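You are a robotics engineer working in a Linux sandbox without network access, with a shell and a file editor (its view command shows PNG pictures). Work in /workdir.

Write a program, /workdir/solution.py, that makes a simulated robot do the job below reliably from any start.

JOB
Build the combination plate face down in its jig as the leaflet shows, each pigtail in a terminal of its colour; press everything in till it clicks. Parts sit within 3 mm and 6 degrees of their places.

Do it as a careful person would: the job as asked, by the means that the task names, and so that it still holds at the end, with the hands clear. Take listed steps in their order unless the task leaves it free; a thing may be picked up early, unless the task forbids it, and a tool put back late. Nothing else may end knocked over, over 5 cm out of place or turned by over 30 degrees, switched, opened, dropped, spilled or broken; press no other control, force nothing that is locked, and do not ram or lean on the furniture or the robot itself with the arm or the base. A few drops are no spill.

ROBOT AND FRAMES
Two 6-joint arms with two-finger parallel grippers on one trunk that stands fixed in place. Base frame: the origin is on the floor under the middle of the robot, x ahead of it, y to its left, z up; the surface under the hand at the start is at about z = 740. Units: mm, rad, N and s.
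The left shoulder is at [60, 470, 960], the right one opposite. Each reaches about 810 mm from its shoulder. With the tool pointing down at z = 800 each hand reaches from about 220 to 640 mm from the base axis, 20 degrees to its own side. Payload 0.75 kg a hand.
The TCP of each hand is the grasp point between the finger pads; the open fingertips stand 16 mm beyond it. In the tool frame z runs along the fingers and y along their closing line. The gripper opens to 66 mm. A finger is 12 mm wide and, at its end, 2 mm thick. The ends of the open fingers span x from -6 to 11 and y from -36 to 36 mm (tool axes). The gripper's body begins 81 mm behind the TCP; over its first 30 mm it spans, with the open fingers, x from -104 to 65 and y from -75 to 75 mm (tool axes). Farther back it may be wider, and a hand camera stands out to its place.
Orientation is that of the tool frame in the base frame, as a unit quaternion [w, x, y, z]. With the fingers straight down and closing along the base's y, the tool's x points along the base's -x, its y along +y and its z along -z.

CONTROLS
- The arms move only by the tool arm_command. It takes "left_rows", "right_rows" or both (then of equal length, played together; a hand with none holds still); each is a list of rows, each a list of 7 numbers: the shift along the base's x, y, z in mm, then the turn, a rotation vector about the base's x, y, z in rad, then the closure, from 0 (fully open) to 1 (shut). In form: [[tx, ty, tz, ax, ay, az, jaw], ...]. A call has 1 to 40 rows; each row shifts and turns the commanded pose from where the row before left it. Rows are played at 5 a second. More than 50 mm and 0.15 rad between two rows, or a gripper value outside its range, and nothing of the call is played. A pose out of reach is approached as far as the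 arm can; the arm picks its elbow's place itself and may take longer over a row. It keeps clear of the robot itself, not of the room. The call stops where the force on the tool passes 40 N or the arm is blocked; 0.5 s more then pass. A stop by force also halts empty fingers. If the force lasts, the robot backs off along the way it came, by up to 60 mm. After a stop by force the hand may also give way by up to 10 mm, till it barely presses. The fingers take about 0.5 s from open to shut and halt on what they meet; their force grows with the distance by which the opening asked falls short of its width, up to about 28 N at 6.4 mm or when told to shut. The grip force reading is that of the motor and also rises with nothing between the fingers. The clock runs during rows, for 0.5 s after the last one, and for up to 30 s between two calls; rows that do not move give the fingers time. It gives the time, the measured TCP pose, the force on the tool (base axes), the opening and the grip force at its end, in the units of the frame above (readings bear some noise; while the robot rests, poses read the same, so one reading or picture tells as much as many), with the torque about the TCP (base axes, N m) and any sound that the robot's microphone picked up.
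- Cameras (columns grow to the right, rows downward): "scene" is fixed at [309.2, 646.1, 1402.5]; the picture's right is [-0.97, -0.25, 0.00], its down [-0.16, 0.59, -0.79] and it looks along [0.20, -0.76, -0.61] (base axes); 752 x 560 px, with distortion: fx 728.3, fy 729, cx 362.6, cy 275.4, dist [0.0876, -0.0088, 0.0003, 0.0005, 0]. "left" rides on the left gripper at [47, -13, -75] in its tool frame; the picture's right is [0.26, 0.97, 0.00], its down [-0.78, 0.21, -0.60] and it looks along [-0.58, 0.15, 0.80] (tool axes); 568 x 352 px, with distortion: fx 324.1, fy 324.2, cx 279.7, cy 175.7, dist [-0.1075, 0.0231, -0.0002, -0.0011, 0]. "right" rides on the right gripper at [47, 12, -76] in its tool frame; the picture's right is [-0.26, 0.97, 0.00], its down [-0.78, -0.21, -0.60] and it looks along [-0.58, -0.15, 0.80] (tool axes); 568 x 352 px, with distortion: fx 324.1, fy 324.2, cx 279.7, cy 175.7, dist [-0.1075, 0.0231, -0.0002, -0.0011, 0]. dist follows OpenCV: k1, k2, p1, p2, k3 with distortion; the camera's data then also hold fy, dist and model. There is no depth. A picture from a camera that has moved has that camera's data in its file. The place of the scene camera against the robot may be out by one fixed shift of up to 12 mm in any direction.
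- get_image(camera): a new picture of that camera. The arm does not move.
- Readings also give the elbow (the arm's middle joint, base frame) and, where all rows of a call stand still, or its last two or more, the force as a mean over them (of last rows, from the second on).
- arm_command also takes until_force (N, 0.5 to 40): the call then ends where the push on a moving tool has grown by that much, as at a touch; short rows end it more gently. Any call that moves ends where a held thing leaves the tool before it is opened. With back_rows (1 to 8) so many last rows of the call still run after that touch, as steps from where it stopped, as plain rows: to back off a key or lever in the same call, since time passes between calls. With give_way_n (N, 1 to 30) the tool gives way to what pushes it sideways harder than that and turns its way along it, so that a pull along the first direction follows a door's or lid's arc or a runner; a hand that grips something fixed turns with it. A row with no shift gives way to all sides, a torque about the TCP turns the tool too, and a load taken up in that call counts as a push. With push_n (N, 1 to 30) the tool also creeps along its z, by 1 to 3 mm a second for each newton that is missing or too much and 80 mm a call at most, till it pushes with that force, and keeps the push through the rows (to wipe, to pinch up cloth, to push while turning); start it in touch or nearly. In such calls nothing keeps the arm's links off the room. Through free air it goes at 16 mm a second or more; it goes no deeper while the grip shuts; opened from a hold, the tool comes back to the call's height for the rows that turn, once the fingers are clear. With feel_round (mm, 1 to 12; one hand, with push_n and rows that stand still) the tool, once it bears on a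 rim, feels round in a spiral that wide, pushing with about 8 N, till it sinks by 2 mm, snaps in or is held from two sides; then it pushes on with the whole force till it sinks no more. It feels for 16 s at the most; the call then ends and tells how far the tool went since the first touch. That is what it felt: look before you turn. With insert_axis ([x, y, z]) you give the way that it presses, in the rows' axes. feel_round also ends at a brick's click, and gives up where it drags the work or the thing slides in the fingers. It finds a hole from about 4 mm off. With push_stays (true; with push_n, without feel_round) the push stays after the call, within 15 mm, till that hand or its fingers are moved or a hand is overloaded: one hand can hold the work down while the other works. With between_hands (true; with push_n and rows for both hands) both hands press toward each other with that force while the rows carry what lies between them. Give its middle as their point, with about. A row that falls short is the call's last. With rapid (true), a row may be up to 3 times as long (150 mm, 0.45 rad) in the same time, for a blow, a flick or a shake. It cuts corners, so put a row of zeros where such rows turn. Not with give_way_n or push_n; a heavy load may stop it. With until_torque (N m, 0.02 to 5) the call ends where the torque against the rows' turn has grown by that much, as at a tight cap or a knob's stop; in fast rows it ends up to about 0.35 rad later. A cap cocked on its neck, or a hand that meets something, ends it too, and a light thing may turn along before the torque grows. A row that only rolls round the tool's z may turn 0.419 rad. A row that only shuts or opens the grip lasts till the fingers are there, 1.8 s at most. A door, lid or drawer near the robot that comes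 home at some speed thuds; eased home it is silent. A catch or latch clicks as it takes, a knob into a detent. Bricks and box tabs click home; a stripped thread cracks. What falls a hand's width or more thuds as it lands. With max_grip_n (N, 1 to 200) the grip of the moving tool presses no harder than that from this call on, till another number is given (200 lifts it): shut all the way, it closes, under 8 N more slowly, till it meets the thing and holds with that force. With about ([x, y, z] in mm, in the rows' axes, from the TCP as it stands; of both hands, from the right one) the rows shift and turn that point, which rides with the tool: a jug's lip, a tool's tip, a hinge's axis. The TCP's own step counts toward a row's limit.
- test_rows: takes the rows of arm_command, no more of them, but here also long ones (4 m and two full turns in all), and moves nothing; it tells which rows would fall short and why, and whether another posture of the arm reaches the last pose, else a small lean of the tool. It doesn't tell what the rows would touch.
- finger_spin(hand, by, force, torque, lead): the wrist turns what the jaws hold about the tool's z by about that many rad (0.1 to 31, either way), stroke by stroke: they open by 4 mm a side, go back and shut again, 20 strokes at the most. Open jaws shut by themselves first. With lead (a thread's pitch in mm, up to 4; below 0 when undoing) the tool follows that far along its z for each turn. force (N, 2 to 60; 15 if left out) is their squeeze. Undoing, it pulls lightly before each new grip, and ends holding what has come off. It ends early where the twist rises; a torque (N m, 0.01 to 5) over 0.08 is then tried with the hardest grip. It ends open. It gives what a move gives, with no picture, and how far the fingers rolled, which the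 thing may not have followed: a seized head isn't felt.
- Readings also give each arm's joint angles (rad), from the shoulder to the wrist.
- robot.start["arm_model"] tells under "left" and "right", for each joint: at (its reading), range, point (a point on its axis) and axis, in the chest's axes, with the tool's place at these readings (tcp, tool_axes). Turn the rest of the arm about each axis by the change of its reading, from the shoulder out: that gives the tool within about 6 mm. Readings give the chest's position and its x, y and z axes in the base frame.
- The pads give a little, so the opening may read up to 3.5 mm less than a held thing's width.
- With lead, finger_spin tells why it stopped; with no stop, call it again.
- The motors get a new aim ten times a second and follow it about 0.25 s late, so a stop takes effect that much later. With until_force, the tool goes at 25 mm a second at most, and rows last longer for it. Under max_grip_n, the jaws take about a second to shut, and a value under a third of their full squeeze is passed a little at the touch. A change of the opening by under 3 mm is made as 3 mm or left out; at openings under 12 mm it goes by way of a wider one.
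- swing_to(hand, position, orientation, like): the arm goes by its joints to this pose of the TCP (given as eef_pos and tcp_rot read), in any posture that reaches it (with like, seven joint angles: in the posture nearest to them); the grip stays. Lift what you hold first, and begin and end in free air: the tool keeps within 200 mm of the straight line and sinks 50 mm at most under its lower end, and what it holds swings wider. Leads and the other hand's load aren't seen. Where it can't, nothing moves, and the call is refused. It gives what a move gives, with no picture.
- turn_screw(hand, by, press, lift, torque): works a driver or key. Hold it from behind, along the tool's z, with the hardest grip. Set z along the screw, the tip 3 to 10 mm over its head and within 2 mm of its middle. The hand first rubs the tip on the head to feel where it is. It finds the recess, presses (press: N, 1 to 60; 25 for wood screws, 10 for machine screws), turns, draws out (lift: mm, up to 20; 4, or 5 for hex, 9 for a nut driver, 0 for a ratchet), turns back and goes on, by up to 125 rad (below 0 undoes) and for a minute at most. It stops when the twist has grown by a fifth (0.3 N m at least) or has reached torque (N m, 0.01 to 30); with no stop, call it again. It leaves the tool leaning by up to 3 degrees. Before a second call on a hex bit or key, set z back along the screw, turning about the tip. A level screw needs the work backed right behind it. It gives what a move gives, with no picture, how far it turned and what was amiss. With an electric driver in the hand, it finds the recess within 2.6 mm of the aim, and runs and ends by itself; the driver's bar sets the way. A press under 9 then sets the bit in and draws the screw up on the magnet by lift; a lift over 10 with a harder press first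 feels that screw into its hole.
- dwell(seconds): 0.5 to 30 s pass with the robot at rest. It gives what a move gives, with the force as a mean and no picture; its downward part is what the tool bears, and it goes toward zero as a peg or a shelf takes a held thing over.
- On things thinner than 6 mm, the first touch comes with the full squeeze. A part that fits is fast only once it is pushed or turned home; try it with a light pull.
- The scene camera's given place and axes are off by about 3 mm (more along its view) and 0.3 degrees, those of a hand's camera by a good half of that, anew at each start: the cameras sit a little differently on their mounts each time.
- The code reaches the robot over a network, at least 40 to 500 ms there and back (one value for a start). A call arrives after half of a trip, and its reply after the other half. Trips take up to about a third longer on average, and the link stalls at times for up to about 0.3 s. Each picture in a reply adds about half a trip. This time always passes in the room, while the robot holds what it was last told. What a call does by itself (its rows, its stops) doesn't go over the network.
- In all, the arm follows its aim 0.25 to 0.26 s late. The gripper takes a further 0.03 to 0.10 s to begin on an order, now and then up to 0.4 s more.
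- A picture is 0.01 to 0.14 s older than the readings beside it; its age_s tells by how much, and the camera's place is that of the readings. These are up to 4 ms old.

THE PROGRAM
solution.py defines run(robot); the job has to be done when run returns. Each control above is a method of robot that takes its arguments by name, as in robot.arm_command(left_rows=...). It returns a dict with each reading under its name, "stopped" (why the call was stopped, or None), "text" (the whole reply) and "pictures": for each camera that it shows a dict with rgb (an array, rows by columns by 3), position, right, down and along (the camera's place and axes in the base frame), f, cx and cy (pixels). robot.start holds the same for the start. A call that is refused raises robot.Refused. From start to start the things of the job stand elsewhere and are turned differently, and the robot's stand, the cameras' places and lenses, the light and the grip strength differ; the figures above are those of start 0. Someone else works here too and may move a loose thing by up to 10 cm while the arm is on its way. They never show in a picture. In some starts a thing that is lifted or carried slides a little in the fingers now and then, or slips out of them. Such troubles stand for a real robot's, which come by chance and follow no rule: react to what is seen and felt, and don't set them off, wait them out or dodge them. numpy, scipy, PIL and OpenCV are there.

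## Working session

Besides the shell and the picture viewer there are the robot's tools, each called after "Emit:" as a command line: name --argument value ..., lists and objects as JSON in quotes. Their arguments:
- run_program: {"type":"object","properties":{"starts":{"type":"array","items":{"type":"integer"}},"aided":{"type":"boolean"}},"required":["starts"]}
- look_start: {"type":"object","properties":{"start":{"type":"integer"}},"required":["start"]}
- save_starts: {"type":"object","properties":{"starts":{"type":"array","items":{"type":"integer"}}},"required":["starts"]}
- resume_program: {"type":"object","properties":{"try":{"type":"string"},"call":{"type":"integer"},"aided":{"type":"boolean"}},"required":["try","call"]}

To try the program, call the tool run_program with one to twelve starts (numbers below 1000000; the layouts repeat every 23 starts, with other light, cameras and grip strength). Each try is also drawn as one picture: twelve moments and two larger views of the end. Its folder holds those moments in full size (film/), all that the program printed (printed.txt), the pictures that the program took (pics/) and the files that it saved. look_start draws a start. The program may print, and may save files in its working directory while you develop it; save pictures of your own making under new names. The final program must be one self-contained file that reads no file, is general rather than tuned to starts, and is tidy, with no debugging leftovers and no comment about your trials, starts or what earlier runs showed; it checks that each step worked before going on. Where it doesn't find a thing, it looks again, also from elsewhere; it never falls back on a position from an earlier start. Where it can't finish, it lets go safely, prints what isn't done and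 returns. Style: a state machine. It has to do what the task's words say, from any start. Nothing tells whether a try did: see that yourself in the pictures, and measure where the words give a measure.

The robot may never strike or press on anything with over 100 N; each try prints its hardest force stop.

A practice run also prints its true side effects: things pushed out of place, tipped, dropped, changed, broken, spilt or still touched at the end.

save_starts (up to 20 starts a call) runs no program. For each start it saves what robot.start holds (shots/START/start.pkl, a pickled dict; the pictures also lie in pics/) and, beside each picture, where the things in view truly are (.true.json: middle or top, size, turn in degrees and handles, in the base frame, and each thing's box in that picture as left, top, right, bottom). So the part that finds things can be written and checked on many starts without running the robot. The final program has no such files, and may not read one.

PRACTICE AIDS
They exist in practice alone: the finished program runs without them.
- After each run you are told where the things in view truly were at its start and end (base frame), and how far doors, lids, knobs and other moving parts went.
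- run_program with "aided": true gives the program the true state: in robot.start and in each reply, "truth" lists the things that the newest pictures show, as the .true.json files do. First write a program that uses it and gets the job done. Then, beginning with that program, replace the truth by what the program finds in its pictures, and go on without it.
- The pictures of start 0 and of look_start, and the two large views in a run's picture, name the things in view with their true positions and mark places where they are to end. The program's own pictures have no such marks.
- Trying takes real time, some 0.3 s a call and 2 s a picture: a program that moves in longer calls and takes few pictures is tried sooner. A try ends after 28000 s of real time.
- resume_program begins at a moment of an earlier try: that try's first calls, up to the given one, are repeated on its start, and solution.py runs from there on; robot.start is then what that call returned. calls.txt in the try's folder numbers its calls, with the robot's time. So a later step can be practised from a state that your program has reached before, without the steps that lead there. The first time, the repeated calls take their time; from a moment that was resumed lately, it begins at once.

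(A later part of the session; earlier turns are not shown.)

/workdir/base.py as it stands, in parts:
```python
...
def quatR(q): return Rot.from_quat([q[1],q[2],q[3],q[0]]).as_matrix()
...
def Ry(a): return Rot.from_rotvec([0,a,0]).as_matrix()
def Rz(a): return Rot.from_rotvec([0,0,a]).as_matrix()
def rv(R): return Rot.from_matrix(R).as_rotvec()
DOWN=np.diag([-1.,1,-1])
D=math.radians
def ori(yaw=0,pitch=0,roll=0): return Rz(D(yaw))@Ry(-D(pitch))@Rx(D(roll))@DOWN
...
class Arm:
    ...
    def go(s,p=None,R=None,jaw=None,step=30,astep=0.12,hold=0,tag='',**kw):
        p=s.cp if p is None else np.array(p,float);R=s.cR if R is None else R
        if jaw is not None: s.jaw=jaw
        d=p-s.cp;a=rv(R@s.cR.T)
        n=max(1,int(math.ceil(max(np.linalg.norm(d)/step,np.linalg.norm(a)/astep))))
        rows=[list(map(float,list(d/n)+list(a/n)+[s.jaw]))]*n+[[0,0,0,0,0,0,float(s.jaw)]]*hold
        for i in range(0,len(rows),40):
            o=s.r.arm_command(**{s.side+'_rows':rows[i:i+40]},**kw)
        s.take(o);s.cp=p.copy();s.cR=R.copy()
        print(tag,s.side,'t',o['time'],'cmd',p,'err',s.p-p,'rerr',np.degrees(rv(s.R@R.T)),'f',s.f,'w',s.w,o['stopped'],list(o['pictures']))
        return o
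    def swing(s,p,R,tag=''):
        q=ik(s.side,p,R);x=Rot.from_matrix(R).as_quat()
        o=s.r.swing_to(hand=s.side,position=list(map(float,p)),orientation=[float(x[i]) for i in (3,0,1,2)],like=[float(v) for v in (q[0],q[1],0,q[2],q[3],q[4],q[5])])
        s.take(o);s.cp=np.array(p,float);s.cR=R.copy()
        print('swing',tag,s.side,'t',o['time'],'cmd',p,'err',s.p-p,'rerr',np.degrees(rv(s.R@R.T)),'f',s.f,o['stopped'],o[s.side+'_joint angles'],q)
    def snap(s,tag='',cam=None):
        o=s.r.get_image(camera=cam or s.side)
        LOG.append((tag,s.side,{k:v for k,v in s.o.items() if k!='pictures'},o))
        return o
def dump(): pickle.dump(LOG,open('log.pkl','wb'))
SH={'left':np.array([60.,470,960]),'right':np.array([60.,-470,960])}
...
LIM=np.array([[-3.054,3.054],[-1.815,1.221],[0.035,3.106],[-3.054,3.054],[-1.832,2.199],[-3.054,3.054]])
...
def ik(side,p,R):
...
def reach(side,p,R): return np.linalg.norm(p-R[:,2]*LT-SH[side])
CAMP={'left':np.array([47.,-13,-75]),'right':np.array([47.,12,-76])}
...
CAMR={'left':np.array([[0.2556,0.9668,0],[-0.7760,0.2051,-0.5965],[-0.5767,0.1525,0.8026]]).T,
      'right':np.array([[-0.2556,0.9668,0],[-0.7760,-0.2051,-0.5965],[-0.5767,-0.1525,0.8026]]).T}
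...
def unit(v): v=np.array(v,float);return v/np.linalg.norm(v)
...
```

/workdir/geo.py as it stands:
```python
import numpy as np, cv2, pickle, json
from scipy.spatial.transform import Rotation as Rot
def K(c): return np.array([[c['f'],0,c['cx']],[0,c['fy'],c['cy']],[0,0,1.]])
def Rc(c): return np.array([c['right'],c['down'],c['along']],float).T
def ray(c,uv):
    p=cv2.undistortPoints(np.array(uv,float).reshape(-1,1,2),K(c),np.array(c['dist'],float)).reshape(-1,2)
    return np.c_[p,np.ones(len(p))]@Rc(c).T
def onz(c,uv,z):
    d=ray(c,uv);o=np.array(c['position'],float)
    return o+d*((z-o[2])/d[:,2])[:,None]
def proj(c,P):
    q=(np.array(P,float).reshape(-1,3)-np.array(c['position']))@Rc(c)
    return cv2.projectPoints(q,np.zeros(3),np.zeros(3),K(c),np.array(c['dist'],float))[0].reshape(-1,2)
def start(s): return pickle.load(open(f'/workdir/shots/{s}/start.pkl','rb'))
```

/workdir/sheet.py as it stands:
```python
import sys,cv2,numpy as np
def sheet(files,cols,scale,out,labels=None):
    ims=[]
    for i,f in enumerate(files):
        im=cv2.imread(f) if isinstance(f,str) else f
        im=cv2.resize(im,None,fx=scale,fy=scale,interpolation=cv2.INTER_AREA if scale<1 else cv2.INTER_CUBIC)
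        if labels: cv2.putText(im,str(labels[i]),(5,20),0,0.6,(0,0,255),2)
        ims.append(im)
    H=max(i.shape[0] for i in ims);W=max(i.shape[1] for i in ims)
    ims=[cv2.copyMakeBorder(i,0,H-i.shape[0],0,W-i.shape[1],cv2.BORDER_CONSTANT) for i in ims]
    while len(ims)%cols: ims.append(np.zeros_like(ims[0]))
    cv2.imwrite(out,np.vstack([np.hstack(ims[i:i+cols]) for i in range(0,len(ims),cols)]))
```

```bash
cd /workdir; cat > an1.py <<'E'
from base import *
np.set_printoptions(precision=1)
for st in (1,2,5):
  d=pickle.load(open(f'runs/006_start{st}/log.pkl','rb'))
  for s in ('left','right'):
    for b in range(4):
        seg=d[b*30:(b+1)*30]
        Q=np.array([np.array(o[s+'_joint angles'])[[0,1,3,4,5,6]] for t,qc,o in seg]);C=np.array([qc[s] for t,qc,o in seg])
        E=(Q-C)*1000;dC=np.diff(C,axis=0,prepend=C[:1])
        tags=[t for t,_,_ in seg]
        small=np.array([t=='small' and all(tags[i-k]=='small' for k in range(1,5)) for i,t in enumerate(tags)])
        rand=np.array([t=='rand' for t in tags])
        out=''
        for j in range(6):
            for m in (small,rand):
                up=E[m&(dC[:,j]>0),j];dn=E[m&(dC[:,j]<0),j]
                out+='%5.1f/%5.1f(%.1f) '%(up.mean(),dn.mean(),np.sqrt((up.var()+dn.var())/2))
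            out+='|'
        if st==1 or b==1: print(st,s[0],b,out)
E
python3 an1.py
```

```text
1 l 0  -2.8/  0.6(0.6)  -2.8/  0.8(0.1) | 12.6/ 49.6(1.4)   7.1/ 51.8(2.3) |  3.4/  5.2(2.9)  -0.0/ 12.0(3.4) | -4.8/  3.6(2.4)  -4.7/  3.4(3.4) | -4.4/  9.2(2.2)  -1.4/  9.0(2.3) | -2.4/ -2.0(1.5)  -4.2/  1.6(3.1) |
1 l 1  -2.6/  3.8(0.6)  -2.8/  3.0(1.2) | 12.4/ 54.6(3.1)  11.8/ 50.7(3.4) | -0.8/  4.4(4.0)   4.9/  8.5(6.4) | -7.0/ -1.8(1.6)  -5.1/  1.9(0.6) | -3.0/  8.8(4.1)  -5.9/  6.7(4.7) | -3.0/  4.2(1.4)  -3.1/  2.6(2.4) |
1 l 2  -3.2/  1.6(1.4)  -4.2/  2.5(1.2) |  4.8/ 37.8(1.4)   3.4/ 33.9(1.6) | -5.0/ 10.4(2.2)  -0.5/ 12.7(2.6) | -0.8/  5.0(2.9)   0.4/  7.1(1.7) | -1.2/  7.0(1.9)  -4.0/  6.0(2.8) | -5.6/ -1.8(2.8)  -2.8/ -0.9(1.8) |
1 l 3  -2.0/  3.0(1.4)  -1.5/  2.0(1.2) |  7.2/ 47.4(0.9)   5.9/ 46.4(0.7) | -0.4/ 12.0(1.6)  -3.5/ 13.2(1.3) | -7.2/ -2.0(5.2)  -7.9/  2.3(2.2) | -6.4/  3.8(1.9)  -2.0/  5.8(1.7) | -2.0/  2.0(3.6)   0.3/  4.0(2.6) |
1 r 0  -3.2/  1.2(1.1)  -2.8/  1.4(0.9) | 12.8/ 54.4(1.9)   8.4/ 55.8(3.1) | -0.6/  2.0(3.3)  -4.0/ 11.0(3.1) | -3.4/  1.8(2.6)  -2.7/ -1.2(3.2) |  2.2/ 10.2(3.7)  -2.4/  8.4(2.9) | -0.8/ -0.2(2.4)  -2.6/  1.9(4.5) |
1 r 1  -1.8/  2.8(0.7)  -1.5/  2.7(0.8) | 15.0/ 57.6(2.1)   9.8/ 55.7(2.5) |  0.2/ -1.6(4.0)  -1.4/ 10.2(4.6) | -6.2/ -1.2(1.3)  -5.3/  1.9(1.4) | -3.8/ 15.0(2.7)  -0.9/  6.4(2.8) | -1.0/  5.6(2.0)   0.5/  1.9(1.5) |
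1 r 2  -2.4/  2.8(0.8)  -4.2/  2.2(1.7) |  2.4/ 37.6(1.1)   3.1/ 37.4(0.8) | -2.0/ 12.0(1.4)  -2.1/ 12.3(1.5) |  1.0/  5.4(2.3)  -1.6/  6.8(3.1) | -1.2/  4.2(2.9)  -3.4/  6.7(1.2) | -5.4/ -1.0(2.5)  -4.5/ -2.6(2.9) |
1 r 3  -1.8/  2.2(0.7)  -2.9/  4.0(1.4) |  7.6/ 48.6(1.6)   6.9/ 48.7(2.1) | -2.0/  9.6(2.0)  -2.5/ 12.5(3.8) | -7.2/  1.6(2.1)  -5.2/  2.8(2.4) | -5.0/  8.2(1.9)  -1.3/  3.2(2.5) | -0.4/  1.4(2.2)  -1.4/ -1.7(2.2) |
2 l 1  -1.4/  0.6(1.0)  -4.8/  2.0(1.0) | 12.4/ 62.2(2.8)   5.1/ 54.4(3.6) | -8.4/ 10.0(7.1)   3.9/ 17.2(8.7) | -5.8/  3.4(2.4)  -1.8/ -0.6(1.3) |  4.0/  6.0(5.3)  -1.5/  0.7(4.7) |  1.4/ -1.8(2.3)  -6.8/  2.2(3.4) |
2 r 1  -1.0/  1.6(1.2)  -3.8/ -0.3(0.6) | 10.0/ 53.8(4.1)  11.8/ 53.4(2.9) |  2.0/  5.6(5.6)   1.6/ 11.8(6.6) | -6.6/ -1.8(2.6)  -2.8/  0.9(2.3) | -2.8/  7.6(5.6)  -5.2/ 10.4(3.7) | -1.0/  1.4(3.8)  -4.8/  1.2(1.2) |
5 l 1  -2.4/  3.6(1.3)  -2.5/  2.7(2.3) |  9.0/ 44.0(5.3)   9.1/ 56.1(4.8) | 10.0/  8.2(5.9)  -0.7/ 11.2(8.2) | -6.6/ -2.0(3.2)  -4.8/ -2.6(1.6) | -5.0/  8.4(4.8)  -3.5/  7.7(4.7) | -3.2/  3.8(2.7)  -3.5/  3.9(3.7) |
5 r 1  -1.2/  1.0(1.1)  -2.2/  3.0(1.7) | 18.4/ 58.4(4.2)   8.1/ 60.7(7.8) |  1.6/ -8.4(6.0) -13.1/ 17.5(14.1) | -7.8/  1.2(2.7)  -6.6/  0.4(1.6) | -1.0/ 12.0(4.5)  -0.2/  5.4(10.5) | -0.4/  1.6(3.6)  -1.5/  3.6(1.9) |
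```

```bash
cd /workdir; python3 -c "
from sheet import *
sheet([f'shots/{i}/pics/000_scene.png' for i in range(12,24)],4,0.64,'v/a.png',list(range(12,24)))
k=list(range(26))+[46]
sheet([f'shots/{i}/pics/000_{\"left\" if i%2 else \"right\"}.png' for i in k[:24]],6,0.55,'v/b.png',k)
"
```

```text
(no output)
```

View /workdir/v/a.png

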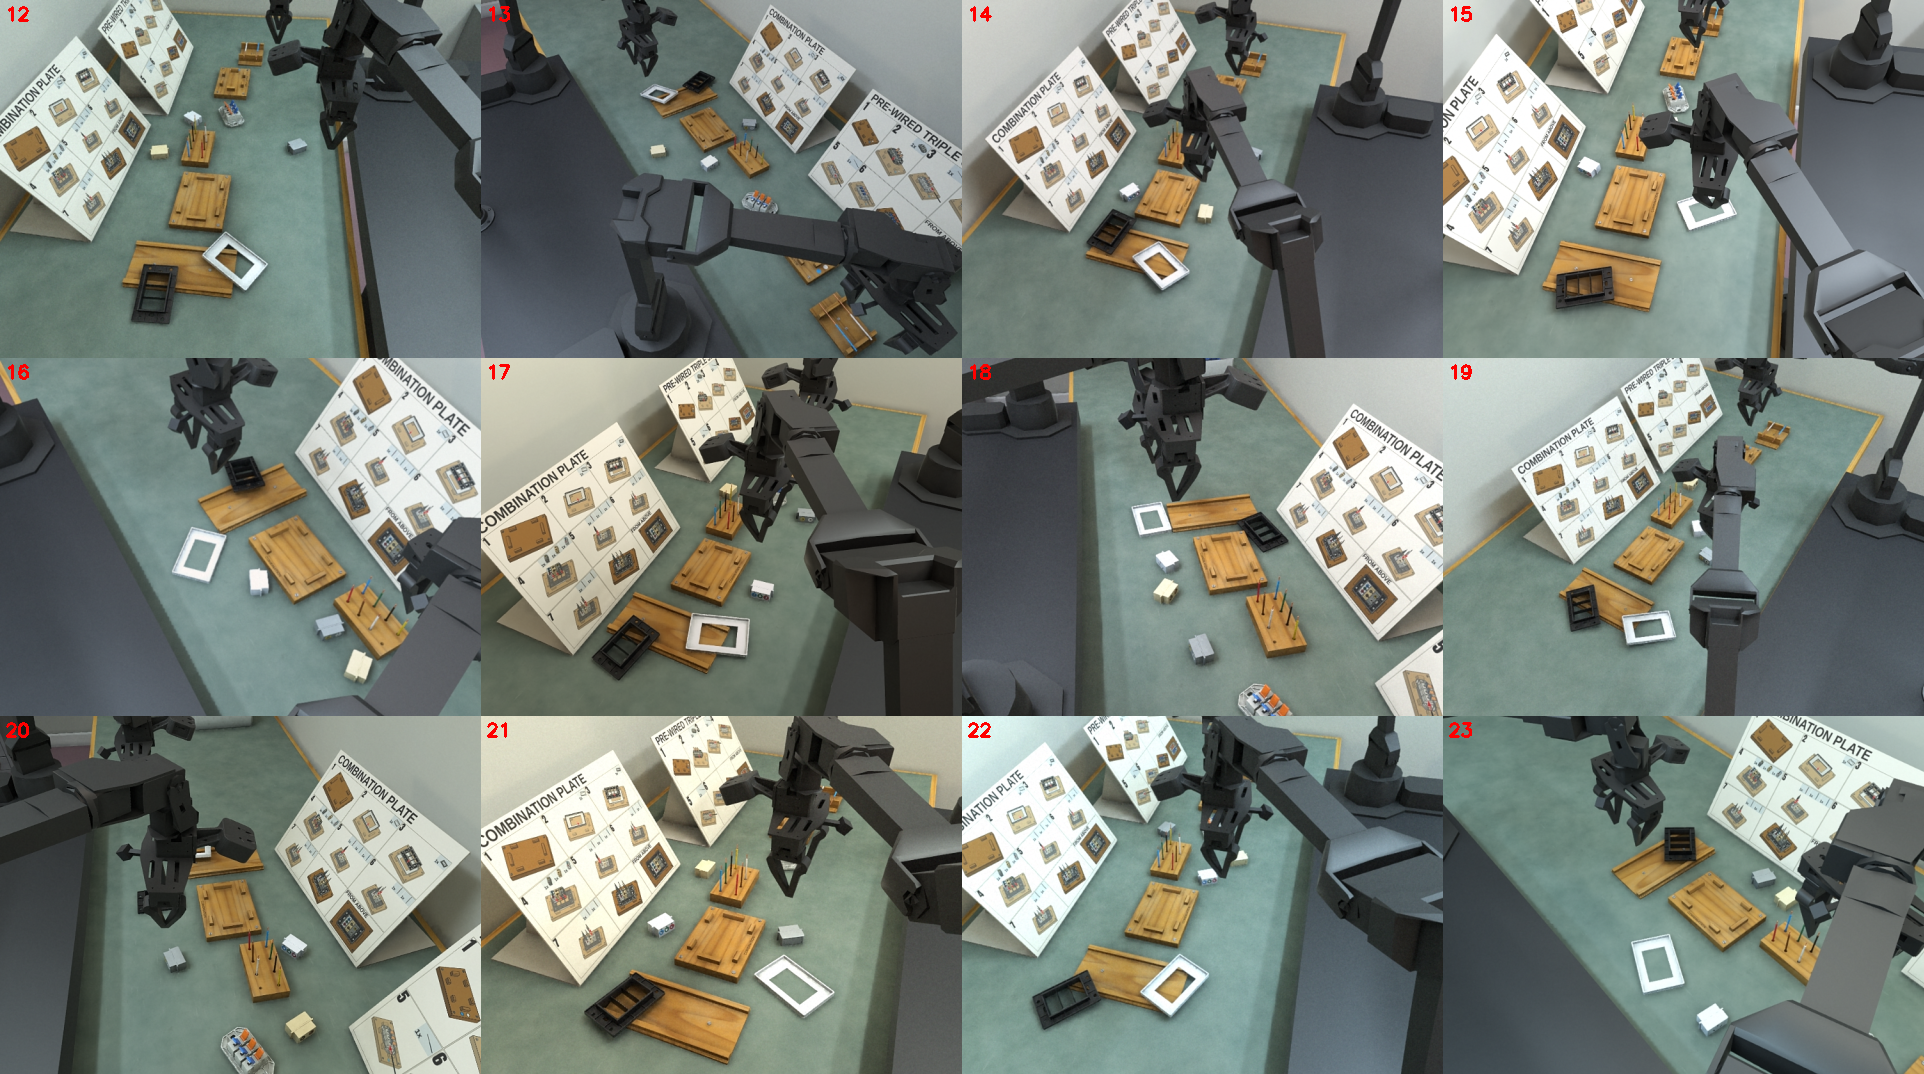

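View /workdir/v/b.png

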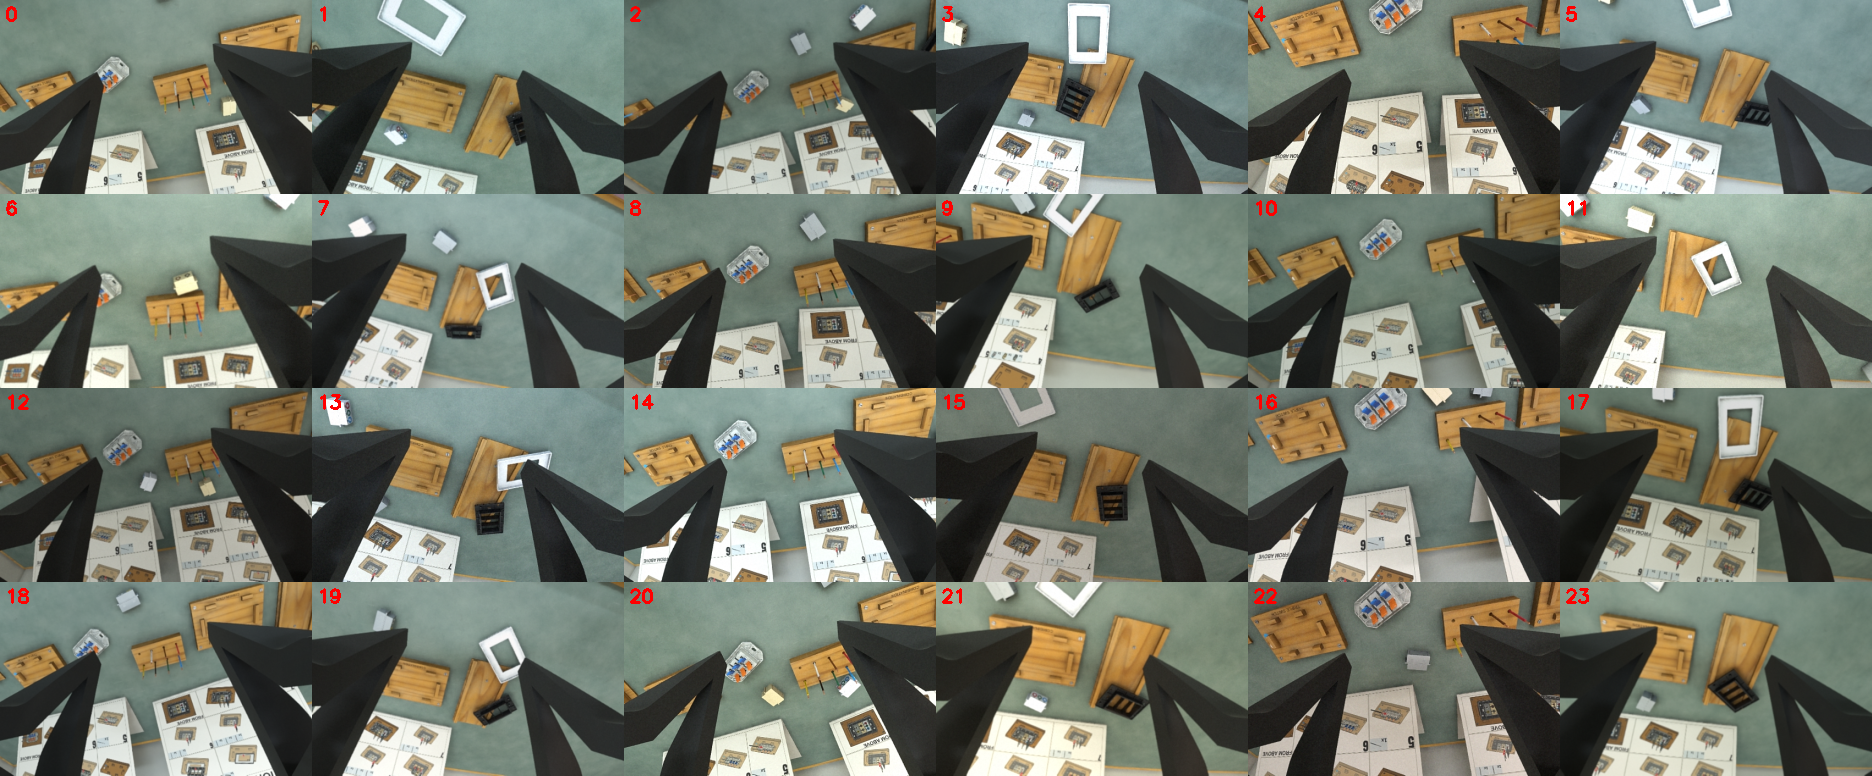

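```bash
cd /workdir; python3 -c "
from base import *
import geo
np.set_printoptions(precision=3)
for s in (0,1,2,3,4,5,6,23):
    d=geo.start(s)
    for side in ('left','right'):
        c=d['pictures'][side];R0=quatR(d[side+'_tcp_rot']);p0=np.array(d[side+'_eef_pos'])
        print(s,side,c['rgb'].shape[:2],c['f'],c['cx'],c['cy'],c['dist'][:2],(R0.T@(c['position']-p0)).round(1),np.degrees(rv(R0.T@geo.Rc(c)@CAMR[side].T)).round(1))
    print(d['pictures']['scene']['rgb'].shape,d['pictures']['scene']['f'],d['chest position'])
"
cat > exp.py <<'E'
def lean_ori(az,t,roll):
    return Rz(az)@Ry(-t)@DOWN@Rz(roll)
def plan(side,J,rng,n):
    P=[]
    while len(P)<n:
        a0=math.atan2(J[1]-SH[side][1],J[0]-SH[side][0])
        az=a0+rng.uniform(-0.9,0.9);t=D(rng.uniform(0,45));roll=rng.uniform(-2.9,2.9)
        R=lean_ori(az,t,roll);v=R@CAMR[side][:,2]
        if v[2]>-0.55: continue
        dist=rng.uniform(170,260)
        p=J+rng.uniform(-15,15,3)*[1,1,0]-v*dist+R@CAMR[side][:,1]*dist*0.15-R@CAMP[side]
        q=ik(side,p,R)
        if q is None or reach(side,p,R)>595 or (q<LIM[:,0]+.1).any() or (q>LIM[:,1]-.1).any() or abs(q[3])>1.2 or q[4]<0.3: continue
        B=np.array([[x,y,z] for x in (-110,65) for y in (-75,75) for z in (-81,-150)]+[[0,-36,16],[0,36,16]])@R.T+p
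        if B[:,2].min()<800 or ((B-[J[0]+200,0,740])@[-0.855,0,0.52]).min()<25: continue
        if B[B[:,1]<J[1]-60,2].min(initial=1000)<860: continue
        P.append((p,R,q))
    P.sort(key=lambda b:b[2][5])
    return P
def run(robot):
    A={'left':Arm(robot,'left'),'right':Arm(robot,'right')}
    home={'left':[330,350,1000],'right':[330,-350,1000]}
    b=[t for t in robot.start['truth'] if t['name']=='blue pigtail'][0]['centre']
    J=np.array([b[0]-59,b[1]+136,755.])
    rng=np.random.default_rng(0)
    for s in A: A[s].swing(np.array(home[s],float),ori(0))
    for side in ('right','left'):
        a=A[side]
        a.swing(np.array([330,SH[side][1]*0.3,900]),ori(0))
        if J[1]==-32:
          for jaw in (0,0.25,0.5,0.75,1,0):
            a.go(jaw=jaw,hold=4);a.snap(f'jaw{jaw}')
        for p,R,q in plan(side,J,rng,18):
            up=np.array([0,0,50.]);up[:2]=unit(SH[side][:2]-p[:2])*15
            a.swing(p+up,R);a.go(p,R,hold=3);a.snap('jig');a.go(p+up)
        a.swing(np.array(home[side],float),ori(0))
    dump()
E
sed -i "s/^        print(tag,s.side/        if VERB: print(tag,s.side/; s/^        print('swing'/        if VERB: print('swing'/; s/^LOG=\[\]/LOG=[];VERB=False/" base.py
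cat base.py exp.py > solution.py; python3 -c "
from solution import *
for J in ([489,-32,755.],[489,18,755.]):
  for s in SH: print(len(plan(s,np.array(J),np.random.default_rng(0),18)))"
```

```text
0 left (352, 568) 324.1 279.7 175.7 [-0.107  0.023] [ 46.1 -12.5 -75.4] [-0.   0.  -0.1]
0 right (352, 568) 324.1 279.7 175.7 [-0.107  0.023] [ 47.5  14.1 -75.1] [ 0.   0.1 -0. ]
(560, 752, 3) 728.3 [-0.0, 0.0, 959.9]
1 left (352, 568) 324.1 279.7 175.7 [-0.107  0.023] [ 46.1 -12.6 -75.5] [-0.1  0.  -0.1]
1 right (352, 568) 324.1 279.7 175.7 [-0.107  0.023] [ 47.3  14.3 -75.2] [0. 0. 0.]
(560, 752, 3) 664.2 [-0.0, 0.2, 960.1]
2 left (352, 568) 324.1 279.7 175.7 [-0.107  0.023] [ 46.1 -12.7 -75.4] [ 0.  -0.  -0.1]
2 right (352, 568) 324.1 279.7 175.7 [-0.107  0.023] [ 47.6  14.1 -75.3] [-0.   0.1  0.1]
(560, 752, 3) 706.7 [-0.1, -0.0, 960.1]
3 left (352, 568) 324.1 279.7 175.7 [-0.107  0.023] [ 46.3 -12.5 -75.6] [-0.   0.1 -0.1]
3 right (352, 568) 324.1 279.7 175.7 [-0.107  0.023] [ 47.7  14.  -75.2] [-0.  0. -0.]
(560, 752, 3) 756.8 [0.1, 0.1, 960.0]
4 left (352, 568) 324.1 279.7 175.7 [-0.107  0.023] [ 46.2 -12.4 -75.6] [ 0.1 -0.  -0. ]
4 right (352, 568) 324.1 279.7 175.7 [-0.107  0.023] [ 47.7  14.1 -75.4] [ 0.1 -0.1  0.1]
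(560, 752, 3) 637.6 [-0.2, -0.1, 960.1]
5 left (352, 568) 324.1 279.7 175.7 [-0.107  0.023] [ 46.  -12.5 -75.6] [-0.  0.  0.]
5 right (352, 568) 324.1 279.7 175.7 [-0.107  0.023] [ 47.5  13.8 -75.2] [-0.1  0.   0. ]
(560, 752, 3) 756.8 [-0.0, 0.2, 960.1]
6 left (352, 568) 324.1 279.7 175.7 [-0.107  0.023] [ 46.1 -12.8 -75.4] [ 0. -0.  0.]
6 right (352, 568) 324.1 279.7 175.7 [-0.107  0.023] [ 47.5  14.3 -75.1] [ 0.1 -0.  -0. ]
(560, 752, 3) 625.9 [0.1, 0.1, 960.0]
23 left (352, 568) 324.1 279.7 175.7 [-0.107  0.023] [ 46.1 -12.3 -75.5] [ 0.  0. -0.]
23 right (352, 568) 324.1 279.7 175.7 [-0.107  0.023] [ 47.8  14.3 -75. ] [-0.1  0.   0. ]
(560, 752, 3) 756.8 [-0.0, 0.2, 960.0]
18
18
18
18
```

Emit:
run_program --starts '[0,22]' --aided true

```text
start 0: the program ran to its end; ended at 192 s after 174 calls; force stops 0; side effects: none; picture: runs/007_start0/film.png
truly, at the start (base frame, mm): white face plate middle [313.0, -52.0, 744.0], turned 64.0 degrees; black module frame middle [558.0, 168.0, 761.0], turned -129.0 degrees; white socket module middle [311.0, -208.0, 751.0], turned 84.0 degrees; cream switch module middle [624.0, -107.0, 751.0], turned 88.0 degrees; grey bell push module middle [628.0, -34.0, 751.0], turned 68.0 degrees; blue pigtail middle [548.0, -168.0, 788.0], turned -90.0 degrees; green pigtail middle [549.0, -200.0, 788.0], turned -90.0 degrees; red pigtail middle [511.0, -167.0, 788.0], turned -90.0 degrees; black pigtail middle [548.0, -232.0, 788.0], turned -90.0 degrees; brown pigtail middle [511.0, -198.0, 788.0], turned -90.0 degrees; yellow pigtail middle [547.0, -264.0, 788.0], turned -90.0 degrees; white pigtail middle [512.0, -232.0, 788.0], turned -90.0 degrees; third blue terminal lever middle [443.0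, -364.0, 776.0], turned to 60.0 degrees (shut 0.0, open 60.0); third orange terminal lever middle [460.0, -356.0, 776.0], turned to 60.0 degrees (shut 0.0, open 60.0); second blue terminal lever middle [452.0, -382.0, 776.0], turned to 60.0 degrees (shut 0.0, open 60.0); second orange terminal lever middle [469.0, -374.0, 776.0], turned to 60.0 degrees (shut 0.0, open 60.0)
truly, at the end (base frame, mm): white face plate middle [313.0, -52.0, 744.0], turned 64.0 degrees; black module frame middle [558.0, 168.0, 761.0], turned -129.0 degrees; white socket module middle [311.0, -208.0, 751.0], turned 84.0 degrees; cream switch module middle [624.0, -107.0, 751.0], turned 88.0 degrees; grey bell push module middle [628.0, -34.0, 751.0], turned 68.0 degrees; blue pigtail middle [548.0, -168.0, 788.0], turned -90.0 degrees; green pigtail middle [549.0, -200.0, 788.0], turned -90.0 degrees; red pigtail middle [511.0, -167.0, 788.0], turned -90.0 degrees; black pigtail middle [548.0, -232.0, 788.0], turned -90.0 degrees; brown pigtail middle [511.0, -198.0, 788.0], turned -90.0 degrees; yellow pigtail middle [547.0, -264.0, 788.0], turned -90.0 degrees; white pigtail middle [512.0, -232.0, 788.0], turned -90.0 degrees; third blue terminal lever middle [443.0, -364.0, 776.0], turned to 60.0 degrees (shut 0.0, open 60.0); second blue terminal lever middle [452.0, -382.0, 776.0], turned to 60.0 degrees (shut 0.0, open 60.0); third orange terminal lever middle [460.0, -356.0, 776.0], turned to 60.0 degrees (shut 0.0, open 60.0); first blue terminal lever middle [460.0, -399.0, 776.0], turned to 60.0 degrees (shut 0.0, open 60.0)
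truly, parts that move: third blue terminal lever turns from 0 (shut) to 60 (open) degrees: 60 at the start, 60 to 60 on the way, 60 at the end; third orange terminal lever turns from 0 (shut) to 60 (open) degrees: 60 at the start, 60 to 60 on the way, 60 at the end; second blue terminal lever turns from 0 (shut) to 60 (open) degrees: 60 at the start, 60 to 60 on the way, 60 at the end; second orange terminal lever turns from 0 (shut) to 60 (open) degrees: 60 at the start, 60 to 60 on the way, 60 at the end; first blue terminal lever turns from 0 (shut) to 60 (open) degrees: 60 at the start, 60 to 60 on the way, 60 at the end

start 22: the program ran to its end; ended at 158 s after 150 calls; force stops 0; side effects: none; picture: runs/007_start22/film.png
truly, at the start (base frame, mm): white face plate middle [403.0, 202.0, 757.0], turned -113.0 degrees; black module frame middle [596.0, 286.0, 757.0], turned -135.0 degrees; white socket module middle [421.0, -126.0, 751.0], turned 120.0 degrees; cream switch module middle [363.0, -217.0, 751.0], turned -61.0 degrees; grey bell push module middle [585.0, -288.0, 751.0], turned -16.0 degrees; blue pigtail middle [548.0, -118.0, 788.0], turned -90.0 degrees; green pigtail middle [549.0, -150.0, 788.0], turned -90.0 degrees; red pigtail middle [511.0, -117.0, 788.0], turned -90.0 degrees; black pigtail middle [548.0, -182.0, 788.0], turned -90.0 degrees; brown pigtail middle [511.0, -149.0, 788.0], turned -90.0 degrees; yellow pigtail middle [547.0, -214.0, 788.0], turned -90.0 degrees; white pigtail middle [512.0, -182.0, 788.0], turned -90.0 degrees; third orange terminal lever middle [460.0, -306.0, 776.0], turned to 60.0 degrees (shut 0.0, open 60.0); third blue terminal lever middle [443.0, -314.0, 776.0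], turned to 60.0 degrees (shut 0.0, open 60.0); second orange terminal lever middle [469.0, -324.0, 776.0], turned to 60.0 degrees (shut 0.0, open 60.0); second blue terminal lever middle [451.0, -332.0, 776.0], turned to 60.0 degrees (shut 0.0, open 60.0)
truly, at the end (base frame, mm): white face plate middle [403.0, 202.0, 757.0], turned -113.0 degrees; black module frame middle [596.0, 286.0, 757.0], turned -135.0 degrees; white socket module middle [421.0, -126.0, 751.0], turned 120.0 degrees; cream switch module middle [363.0, -217.0, 751.0], turned -61.0 degrees; grey bell push module middle [585.0, -288.0, 751.0], turned -16.0 degrees; blue pigtail middle [548.0, -118.0, 788.0], turned -90.0 degrees; green pigtail middle [549.0, -150.0, 788.0], turned -90.0 degrees; black pigtail middle [548.0, -182.0, 788.0], turned -90.0 degrees; brown pigtail middle [511.0, -149.0, 788.0], turned -90.0 degrees; yellow pigtail middle [547.0, -214.0, 788.0], turned -90.0 degrees; white pigtail middle [512.0, -182.0, 788.0], turned -90.0 degrees; third blue terminal lever middle [443.0, -314.0, 776.0], turned to 60.0 degrees (shut 0.0, open 60.0); second blue terminal lever middle [451.0, -332.0, 776.0], turned to 60.0 degrees (shut 0.0, open 60.0); first blue terminal lever middle [460.0, -350.0, 776.0], turned to 60.0 degrees (shut 0.0, open 60.0); third orange terminal lever middle [460.0, -306.0, 776.0], turned to 60.0 degrees (shut 0.0, open 60.0); second orange terminal lever middle [469.0, -324.0, 776.0], turned to 60.0 degrees (shut 0.0, open 60.0)
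truly, parts that move: third orange terminal lever turns from 0 (shut) to 60 (open) degrees: 60 at the start, 60 to 60 on the way, 60 at the end; third blue terminal lever turns from 0 (shut) to 60 (open) degrees: 60 at the start, 60 to 60 on the way, 60 at the end; second orange terminal lever turns from 0 (shut) to 60 (open) degrees: 60 at the start, 60 to 60 on the way, 60 at the end; second blue terminal lever turns from 0 (shut) to 60 (open) degrees: 60 at the start, 60 to 60 on the way, 60 at the end; first blue terminal lever turns from 0 (shut) to 60 (open) degrees: 60 at the start, 60 to 60 on the way, 60 at the end
```

```bash
cd /workdir; python3 -c "
import pickle,cv2,numpy as np
from sheet import *
L=pickle.load(open('runs/007_start0/log.pkl','rb'))
k=[l for l in L if l[0].startswith('jaw')]
print([(l[0],l[1],l[2][l[1]+'_gripper_width']) for l in k])
g=lambda l:(255*(l[3]['pictures'][l[1]]['rgb'][:,:,::-1]/255.)**0.6).astype(np.uint8)
k=[k[i] for i in (0,2,4,6,8,10)]
sheet([g(l) for l in k],3,1.15,'v/a.png',[l[0]+l[1] for l in k])
"
```

```text
[('jaw0', 'right', 66.0), ('jaw0.25', 'right', 50.1), ('jaw0.5', 'right', 33.0), ('jaw0.75', 'right', 17.1), ('jaw1', 'right', 0.0), ('jaw0', 'right', 65.7), ('jaw0', 'left', 66.0), ('jaw0.25', 'left', 50.1), ('jaw0.5', 'left', 33.0), ('jaw0.75', 'left', 17.1), ('jaw1', 'left', 0.0), ('jaw0', 'left', 65.7)]
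```

View /workdir/v/a.png

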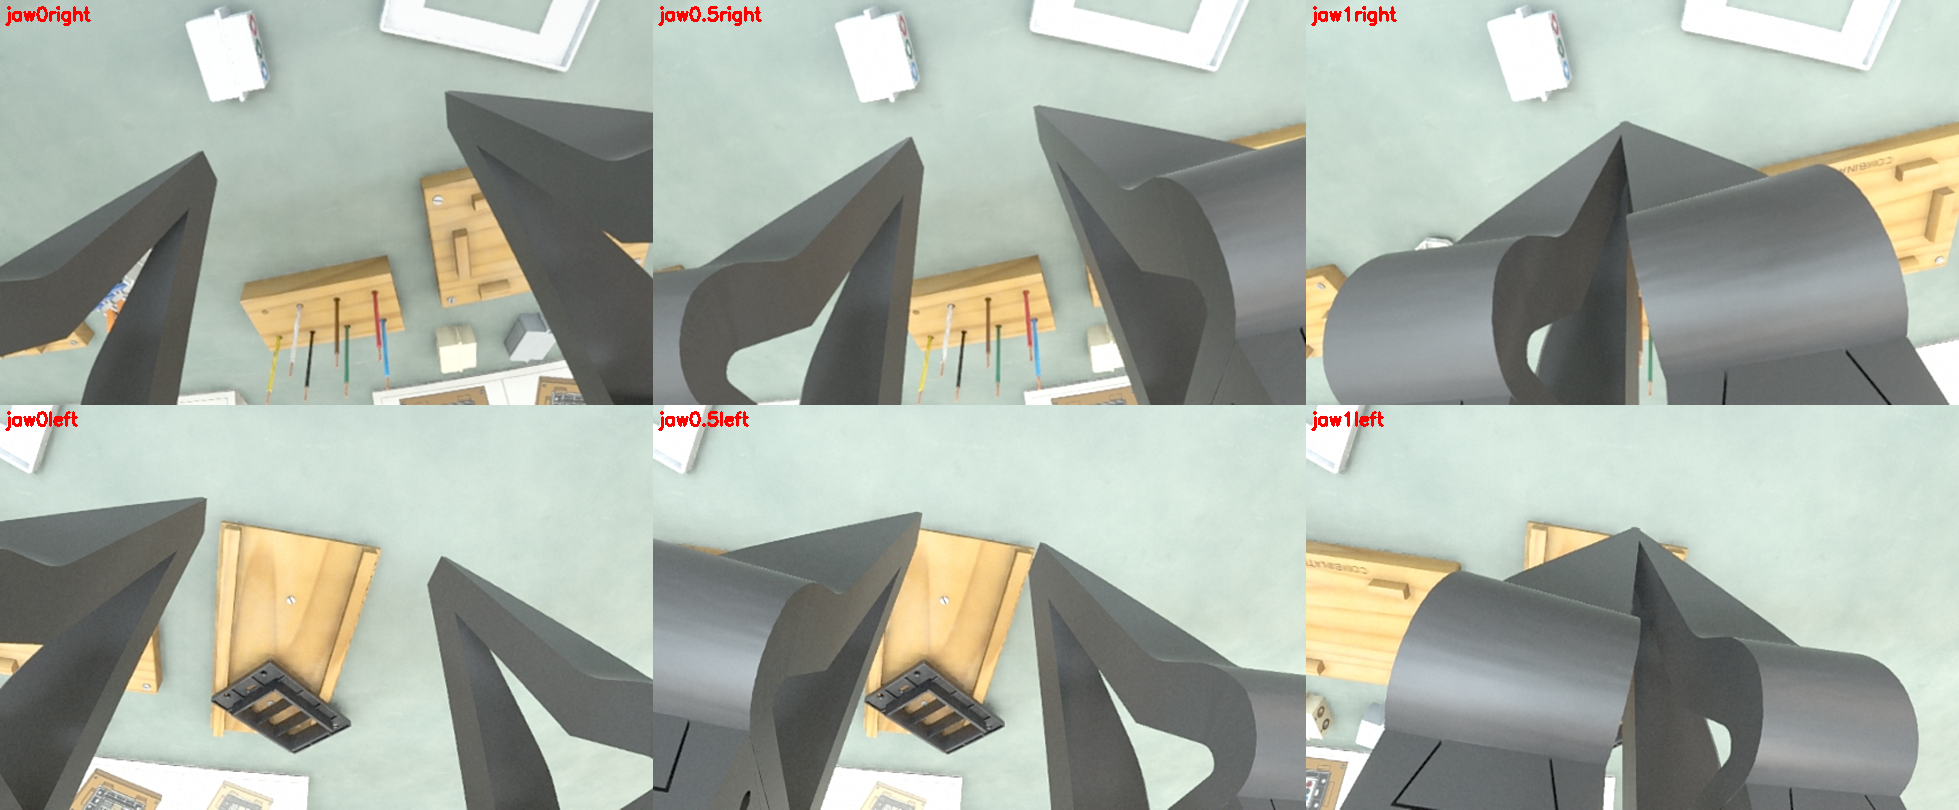

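```bash
cd /workdir; python3 -c "
import pickle,cv2,numpy as np
from sheet import *
L=pickle.load(open('runs/007_start0/log.pkl','rb'))
k=[l for l in L if l[0]=='jig']
g=lambda l:l[3]['pictures'][l[1]]['rgb'][:,:,::-1].copy()
sheet([g(l) for l in k[:18]],6,0.56,'v/a.png',list(range(18)))
L=pickle.load(open('runs/005_start0/log.pkl','rb'))
a=g(L[4])[40:330,120:440];b=g(L[5])[20:300,130:450]
sheet([a,b],2,3,'v/b.png')
"
```

```text
(no output)
```

View /workdir/v/a.png

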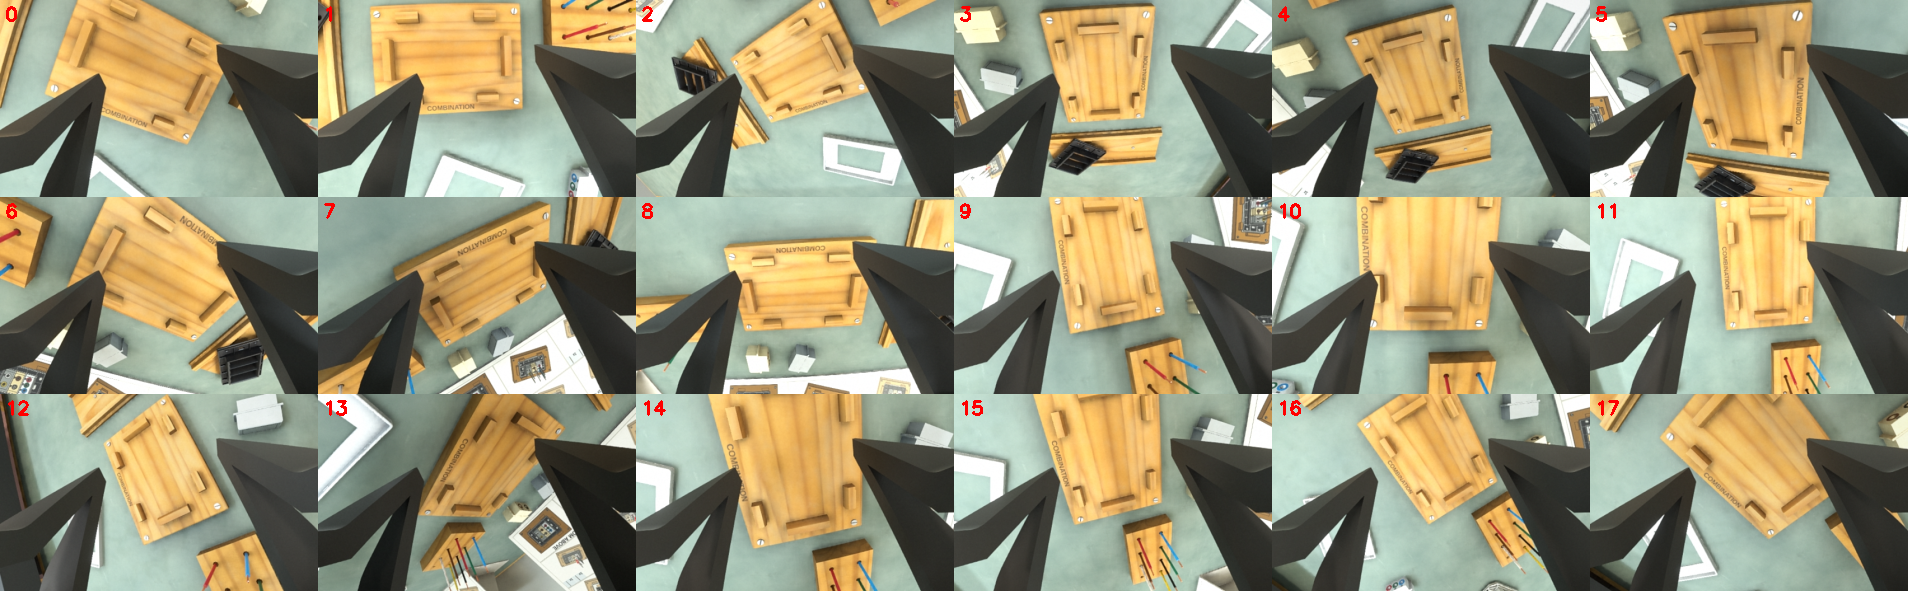

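View /workdir/v/b.png

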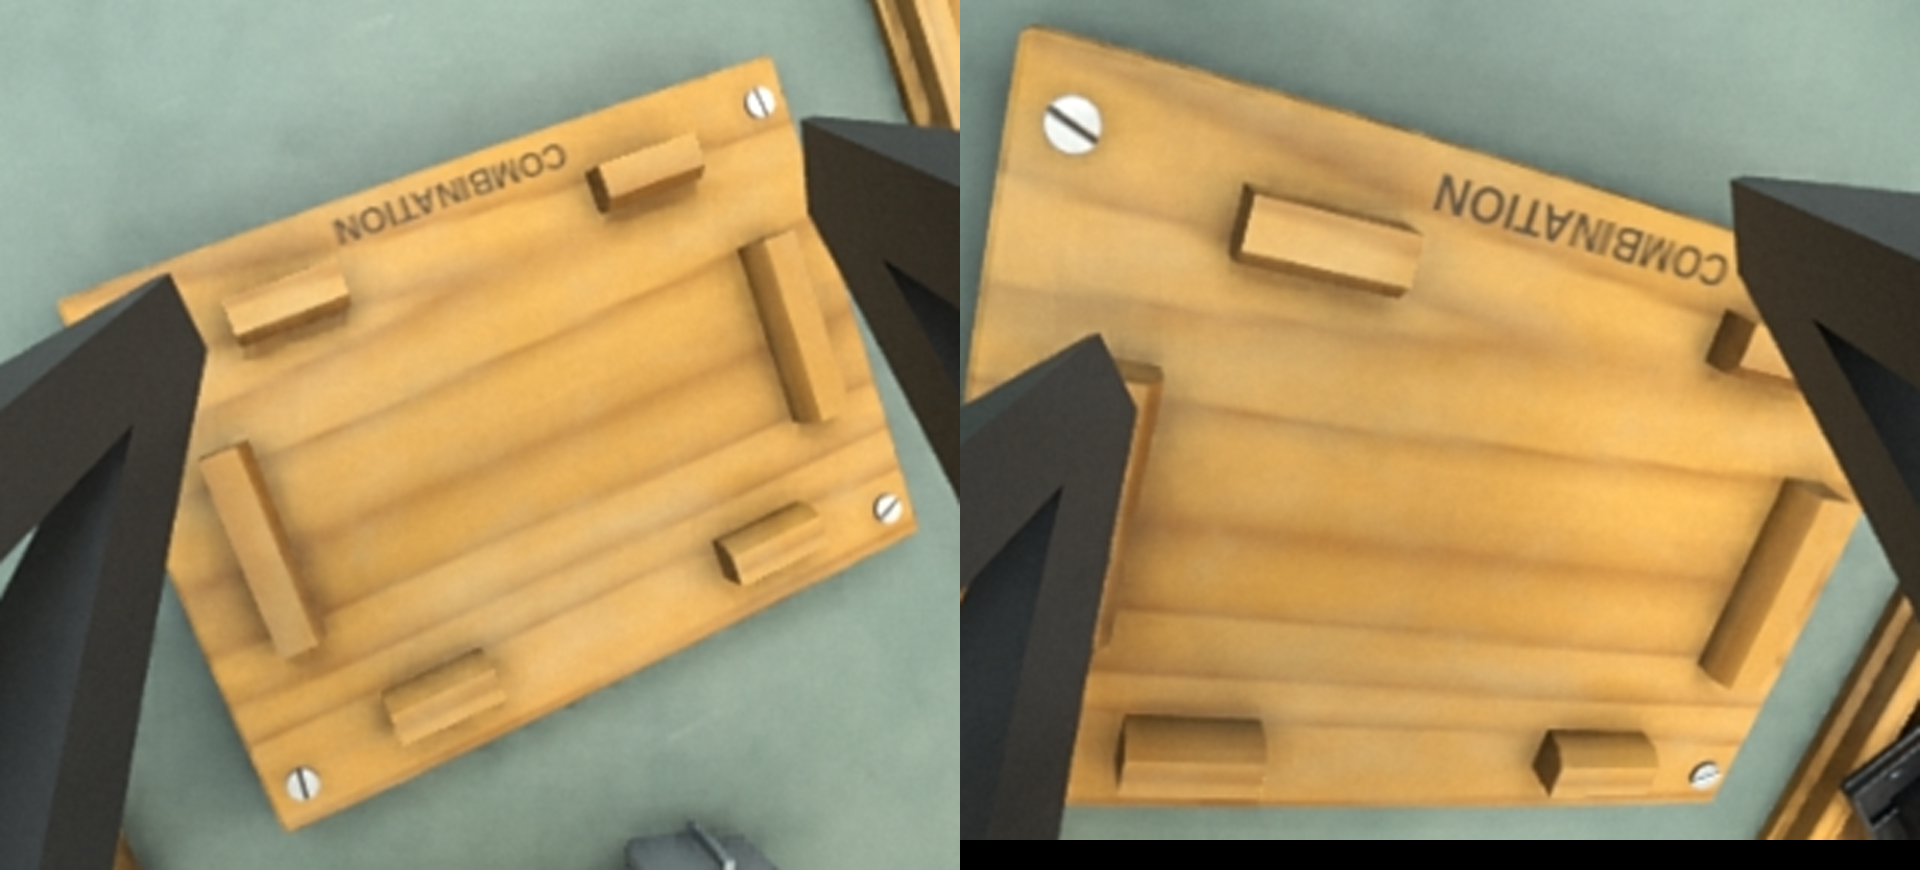

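```bash
cd /workdir; cat > an2.py <<'E'
from base import *
import geo
L=pickle.load(open('runs/007_start0/log.pkl','rb'))
c=dict(L[0][3]['pictures']['right'])
c['position']=np.array([47.6,14.1,-75.2]);c['right'],c['down'],c['along']=CAMR['right'].T
def ony(uv,y):
    d=geo.ray(c,np.array(uv)/1.15);o=c['position'];return o+d*((y-o[1])/d[:,1])[:,None]
print(ony([(202,152),(216,181),(178,404),(50,279),(0,283),(188,211),(68,337)],-33))
print(ony([(910-653,138),(923-653,166),(122,262),(82,263),(47,285),(30,330),(29,370),(39,404)],-16.5))
print(ony([(446,92),(447,127),(585,404)],33))
def tri(obs):
    A=[];b=[]
    for uv,sg,w in obs:
        d=geo.ray(c,np.array([uv])/1.15)[0];d/=np.linalg.norm(d);o=c['position'].copy()
        d[1]*=sg;o[1]=o[1]*sg-w/2
        M=np.eye(3)-np.outer(d,d);A.append(M);b.append(M@o)
    x,res=np.linalg.lstsq(np.vstack(A),np.hstack(b),rcond=None)[:2];return x,res
print('tip+',tri([((202,152),-1,66),((446,92),1,66),((257,138),-1,33),((381,107),1,33)]))
print('tip-',tri([((216,181),-1,66),((447,127),1,66),((270,166),-1,33),((387,138),1,33)]))
print('apex',tri([((188,211),-1,66),((477,147),1,66),((250,195),-1,33),((404,162),1,33)]))
def line(obs):
    N=[];e=[]
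    for uvs,sg,w in obs:
        d=geo.ray(c,np.array(uvs)/1.15);o=c['position'].copy();d[:,1]*=sg;o[1]=o[1]*sg-w/2
        n=unit(np.cross(d[0],d[1]));N.append(n);e.append(n@o)
    N=np.array(N);e=np.array(e)
    for z in (16,0,-20,-35,-50):
        x,res=np.linalg.lstsq(N[:,:2],e-N[:,2]*z,rcond=None)[:2];print('  ',z,x,res)
print('outer');line([(((446,92),(652,112)),1,66),(((202,152),(0,267)),-1,66),(((1625-1306,122),(1768-1306,177)),1,0),(((1625-1306,122),(1460-1306,243)),-1,0)])
d=geo.ray(c,np.array([(324,214),(506,164),(560,200),(600,300),(601,338),(362,372),(216,237),(85,252),(30,290),(18,350)])/1.15)
print(d/d[:,2:])
E
python3 an2.py
```

```text
[[  5.92 -33.    19.68]
 [ -4.29 -33.    19.27]
 [-17.74 -33.   -42.05]
 [ 20.22 -33.   -41.71]
 [ 25.4  -33.   -46.97]
 [  1.04 -33.    -2.22]
 [ 12.65 -33.   -46.22]]
[[  4.97 -16.5   21.81]
 [ -5.82 -16.5   23.45]
 [ 23.66 -16.5  -45.36]
 [ 27.97 -16.5  -49.62]
 [ 29.71 -16.5  -54.08]
 [ 28.58 -16.5  -58.14]
 [ 26.61 -16.5  -60.71]
 [ 24.1  -16.5  -62.4 ]]
[[ 13.67  33.     2.37]
 [  4.3   33.     4.06]
 [ -1.72  33.   -57.18]]
tip+ (array([ 2.15,  4.13, 28.5 ]), array([8.92]))
tip- (array([-8.79,  3.91, 28.49]), array([9.29]))
apex (array([-5.17,  6.02,  7.96]), array([9.43]))
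outer
   16 [6.17 4.29] [3.]
   0 [ 9.66 10.87] [3.43]
   -20 [14.03 19.09] [4.01]
   -35 [17.31 25.26] [4.48]
   -50 [20.58 31.43] [4.98]
[[-0.77 -0.2   1.  ]
 [-0.72  0.42  1.  ]
 [-0.92  0.62  1.  ]
 [-1.58  0.89  1.  ]
 [-1.92  0.97  1.  ]
 [-1.85 -0.27  1.  ]
 [-0.77 -0.6   1.  ]
 [-0.72 -1.14  1.  ]
 [-0.86 -1.56  1.  ]
 [-1.26 -2.01  1.  ]]
```

```bash
cd /workdir; python3 -c "
import pickle,cv2,numpy as np
from sheet import *
L=pickle.load(open('runs/007_start0/log.pkl','rb'))
k=[l for l in L if l[0].startswith('jaw')]
g=lambda l:(255*(l[3]['pictures'][l[1]]['rgb'][70:170,160:410,::-1]/255.)**0.6).astype(np.uint8)
sheet([g(k[i]) for i in (0,1,2,3,4,5)],2,4,'v/a.png')
"
```

```text
(no output)
```

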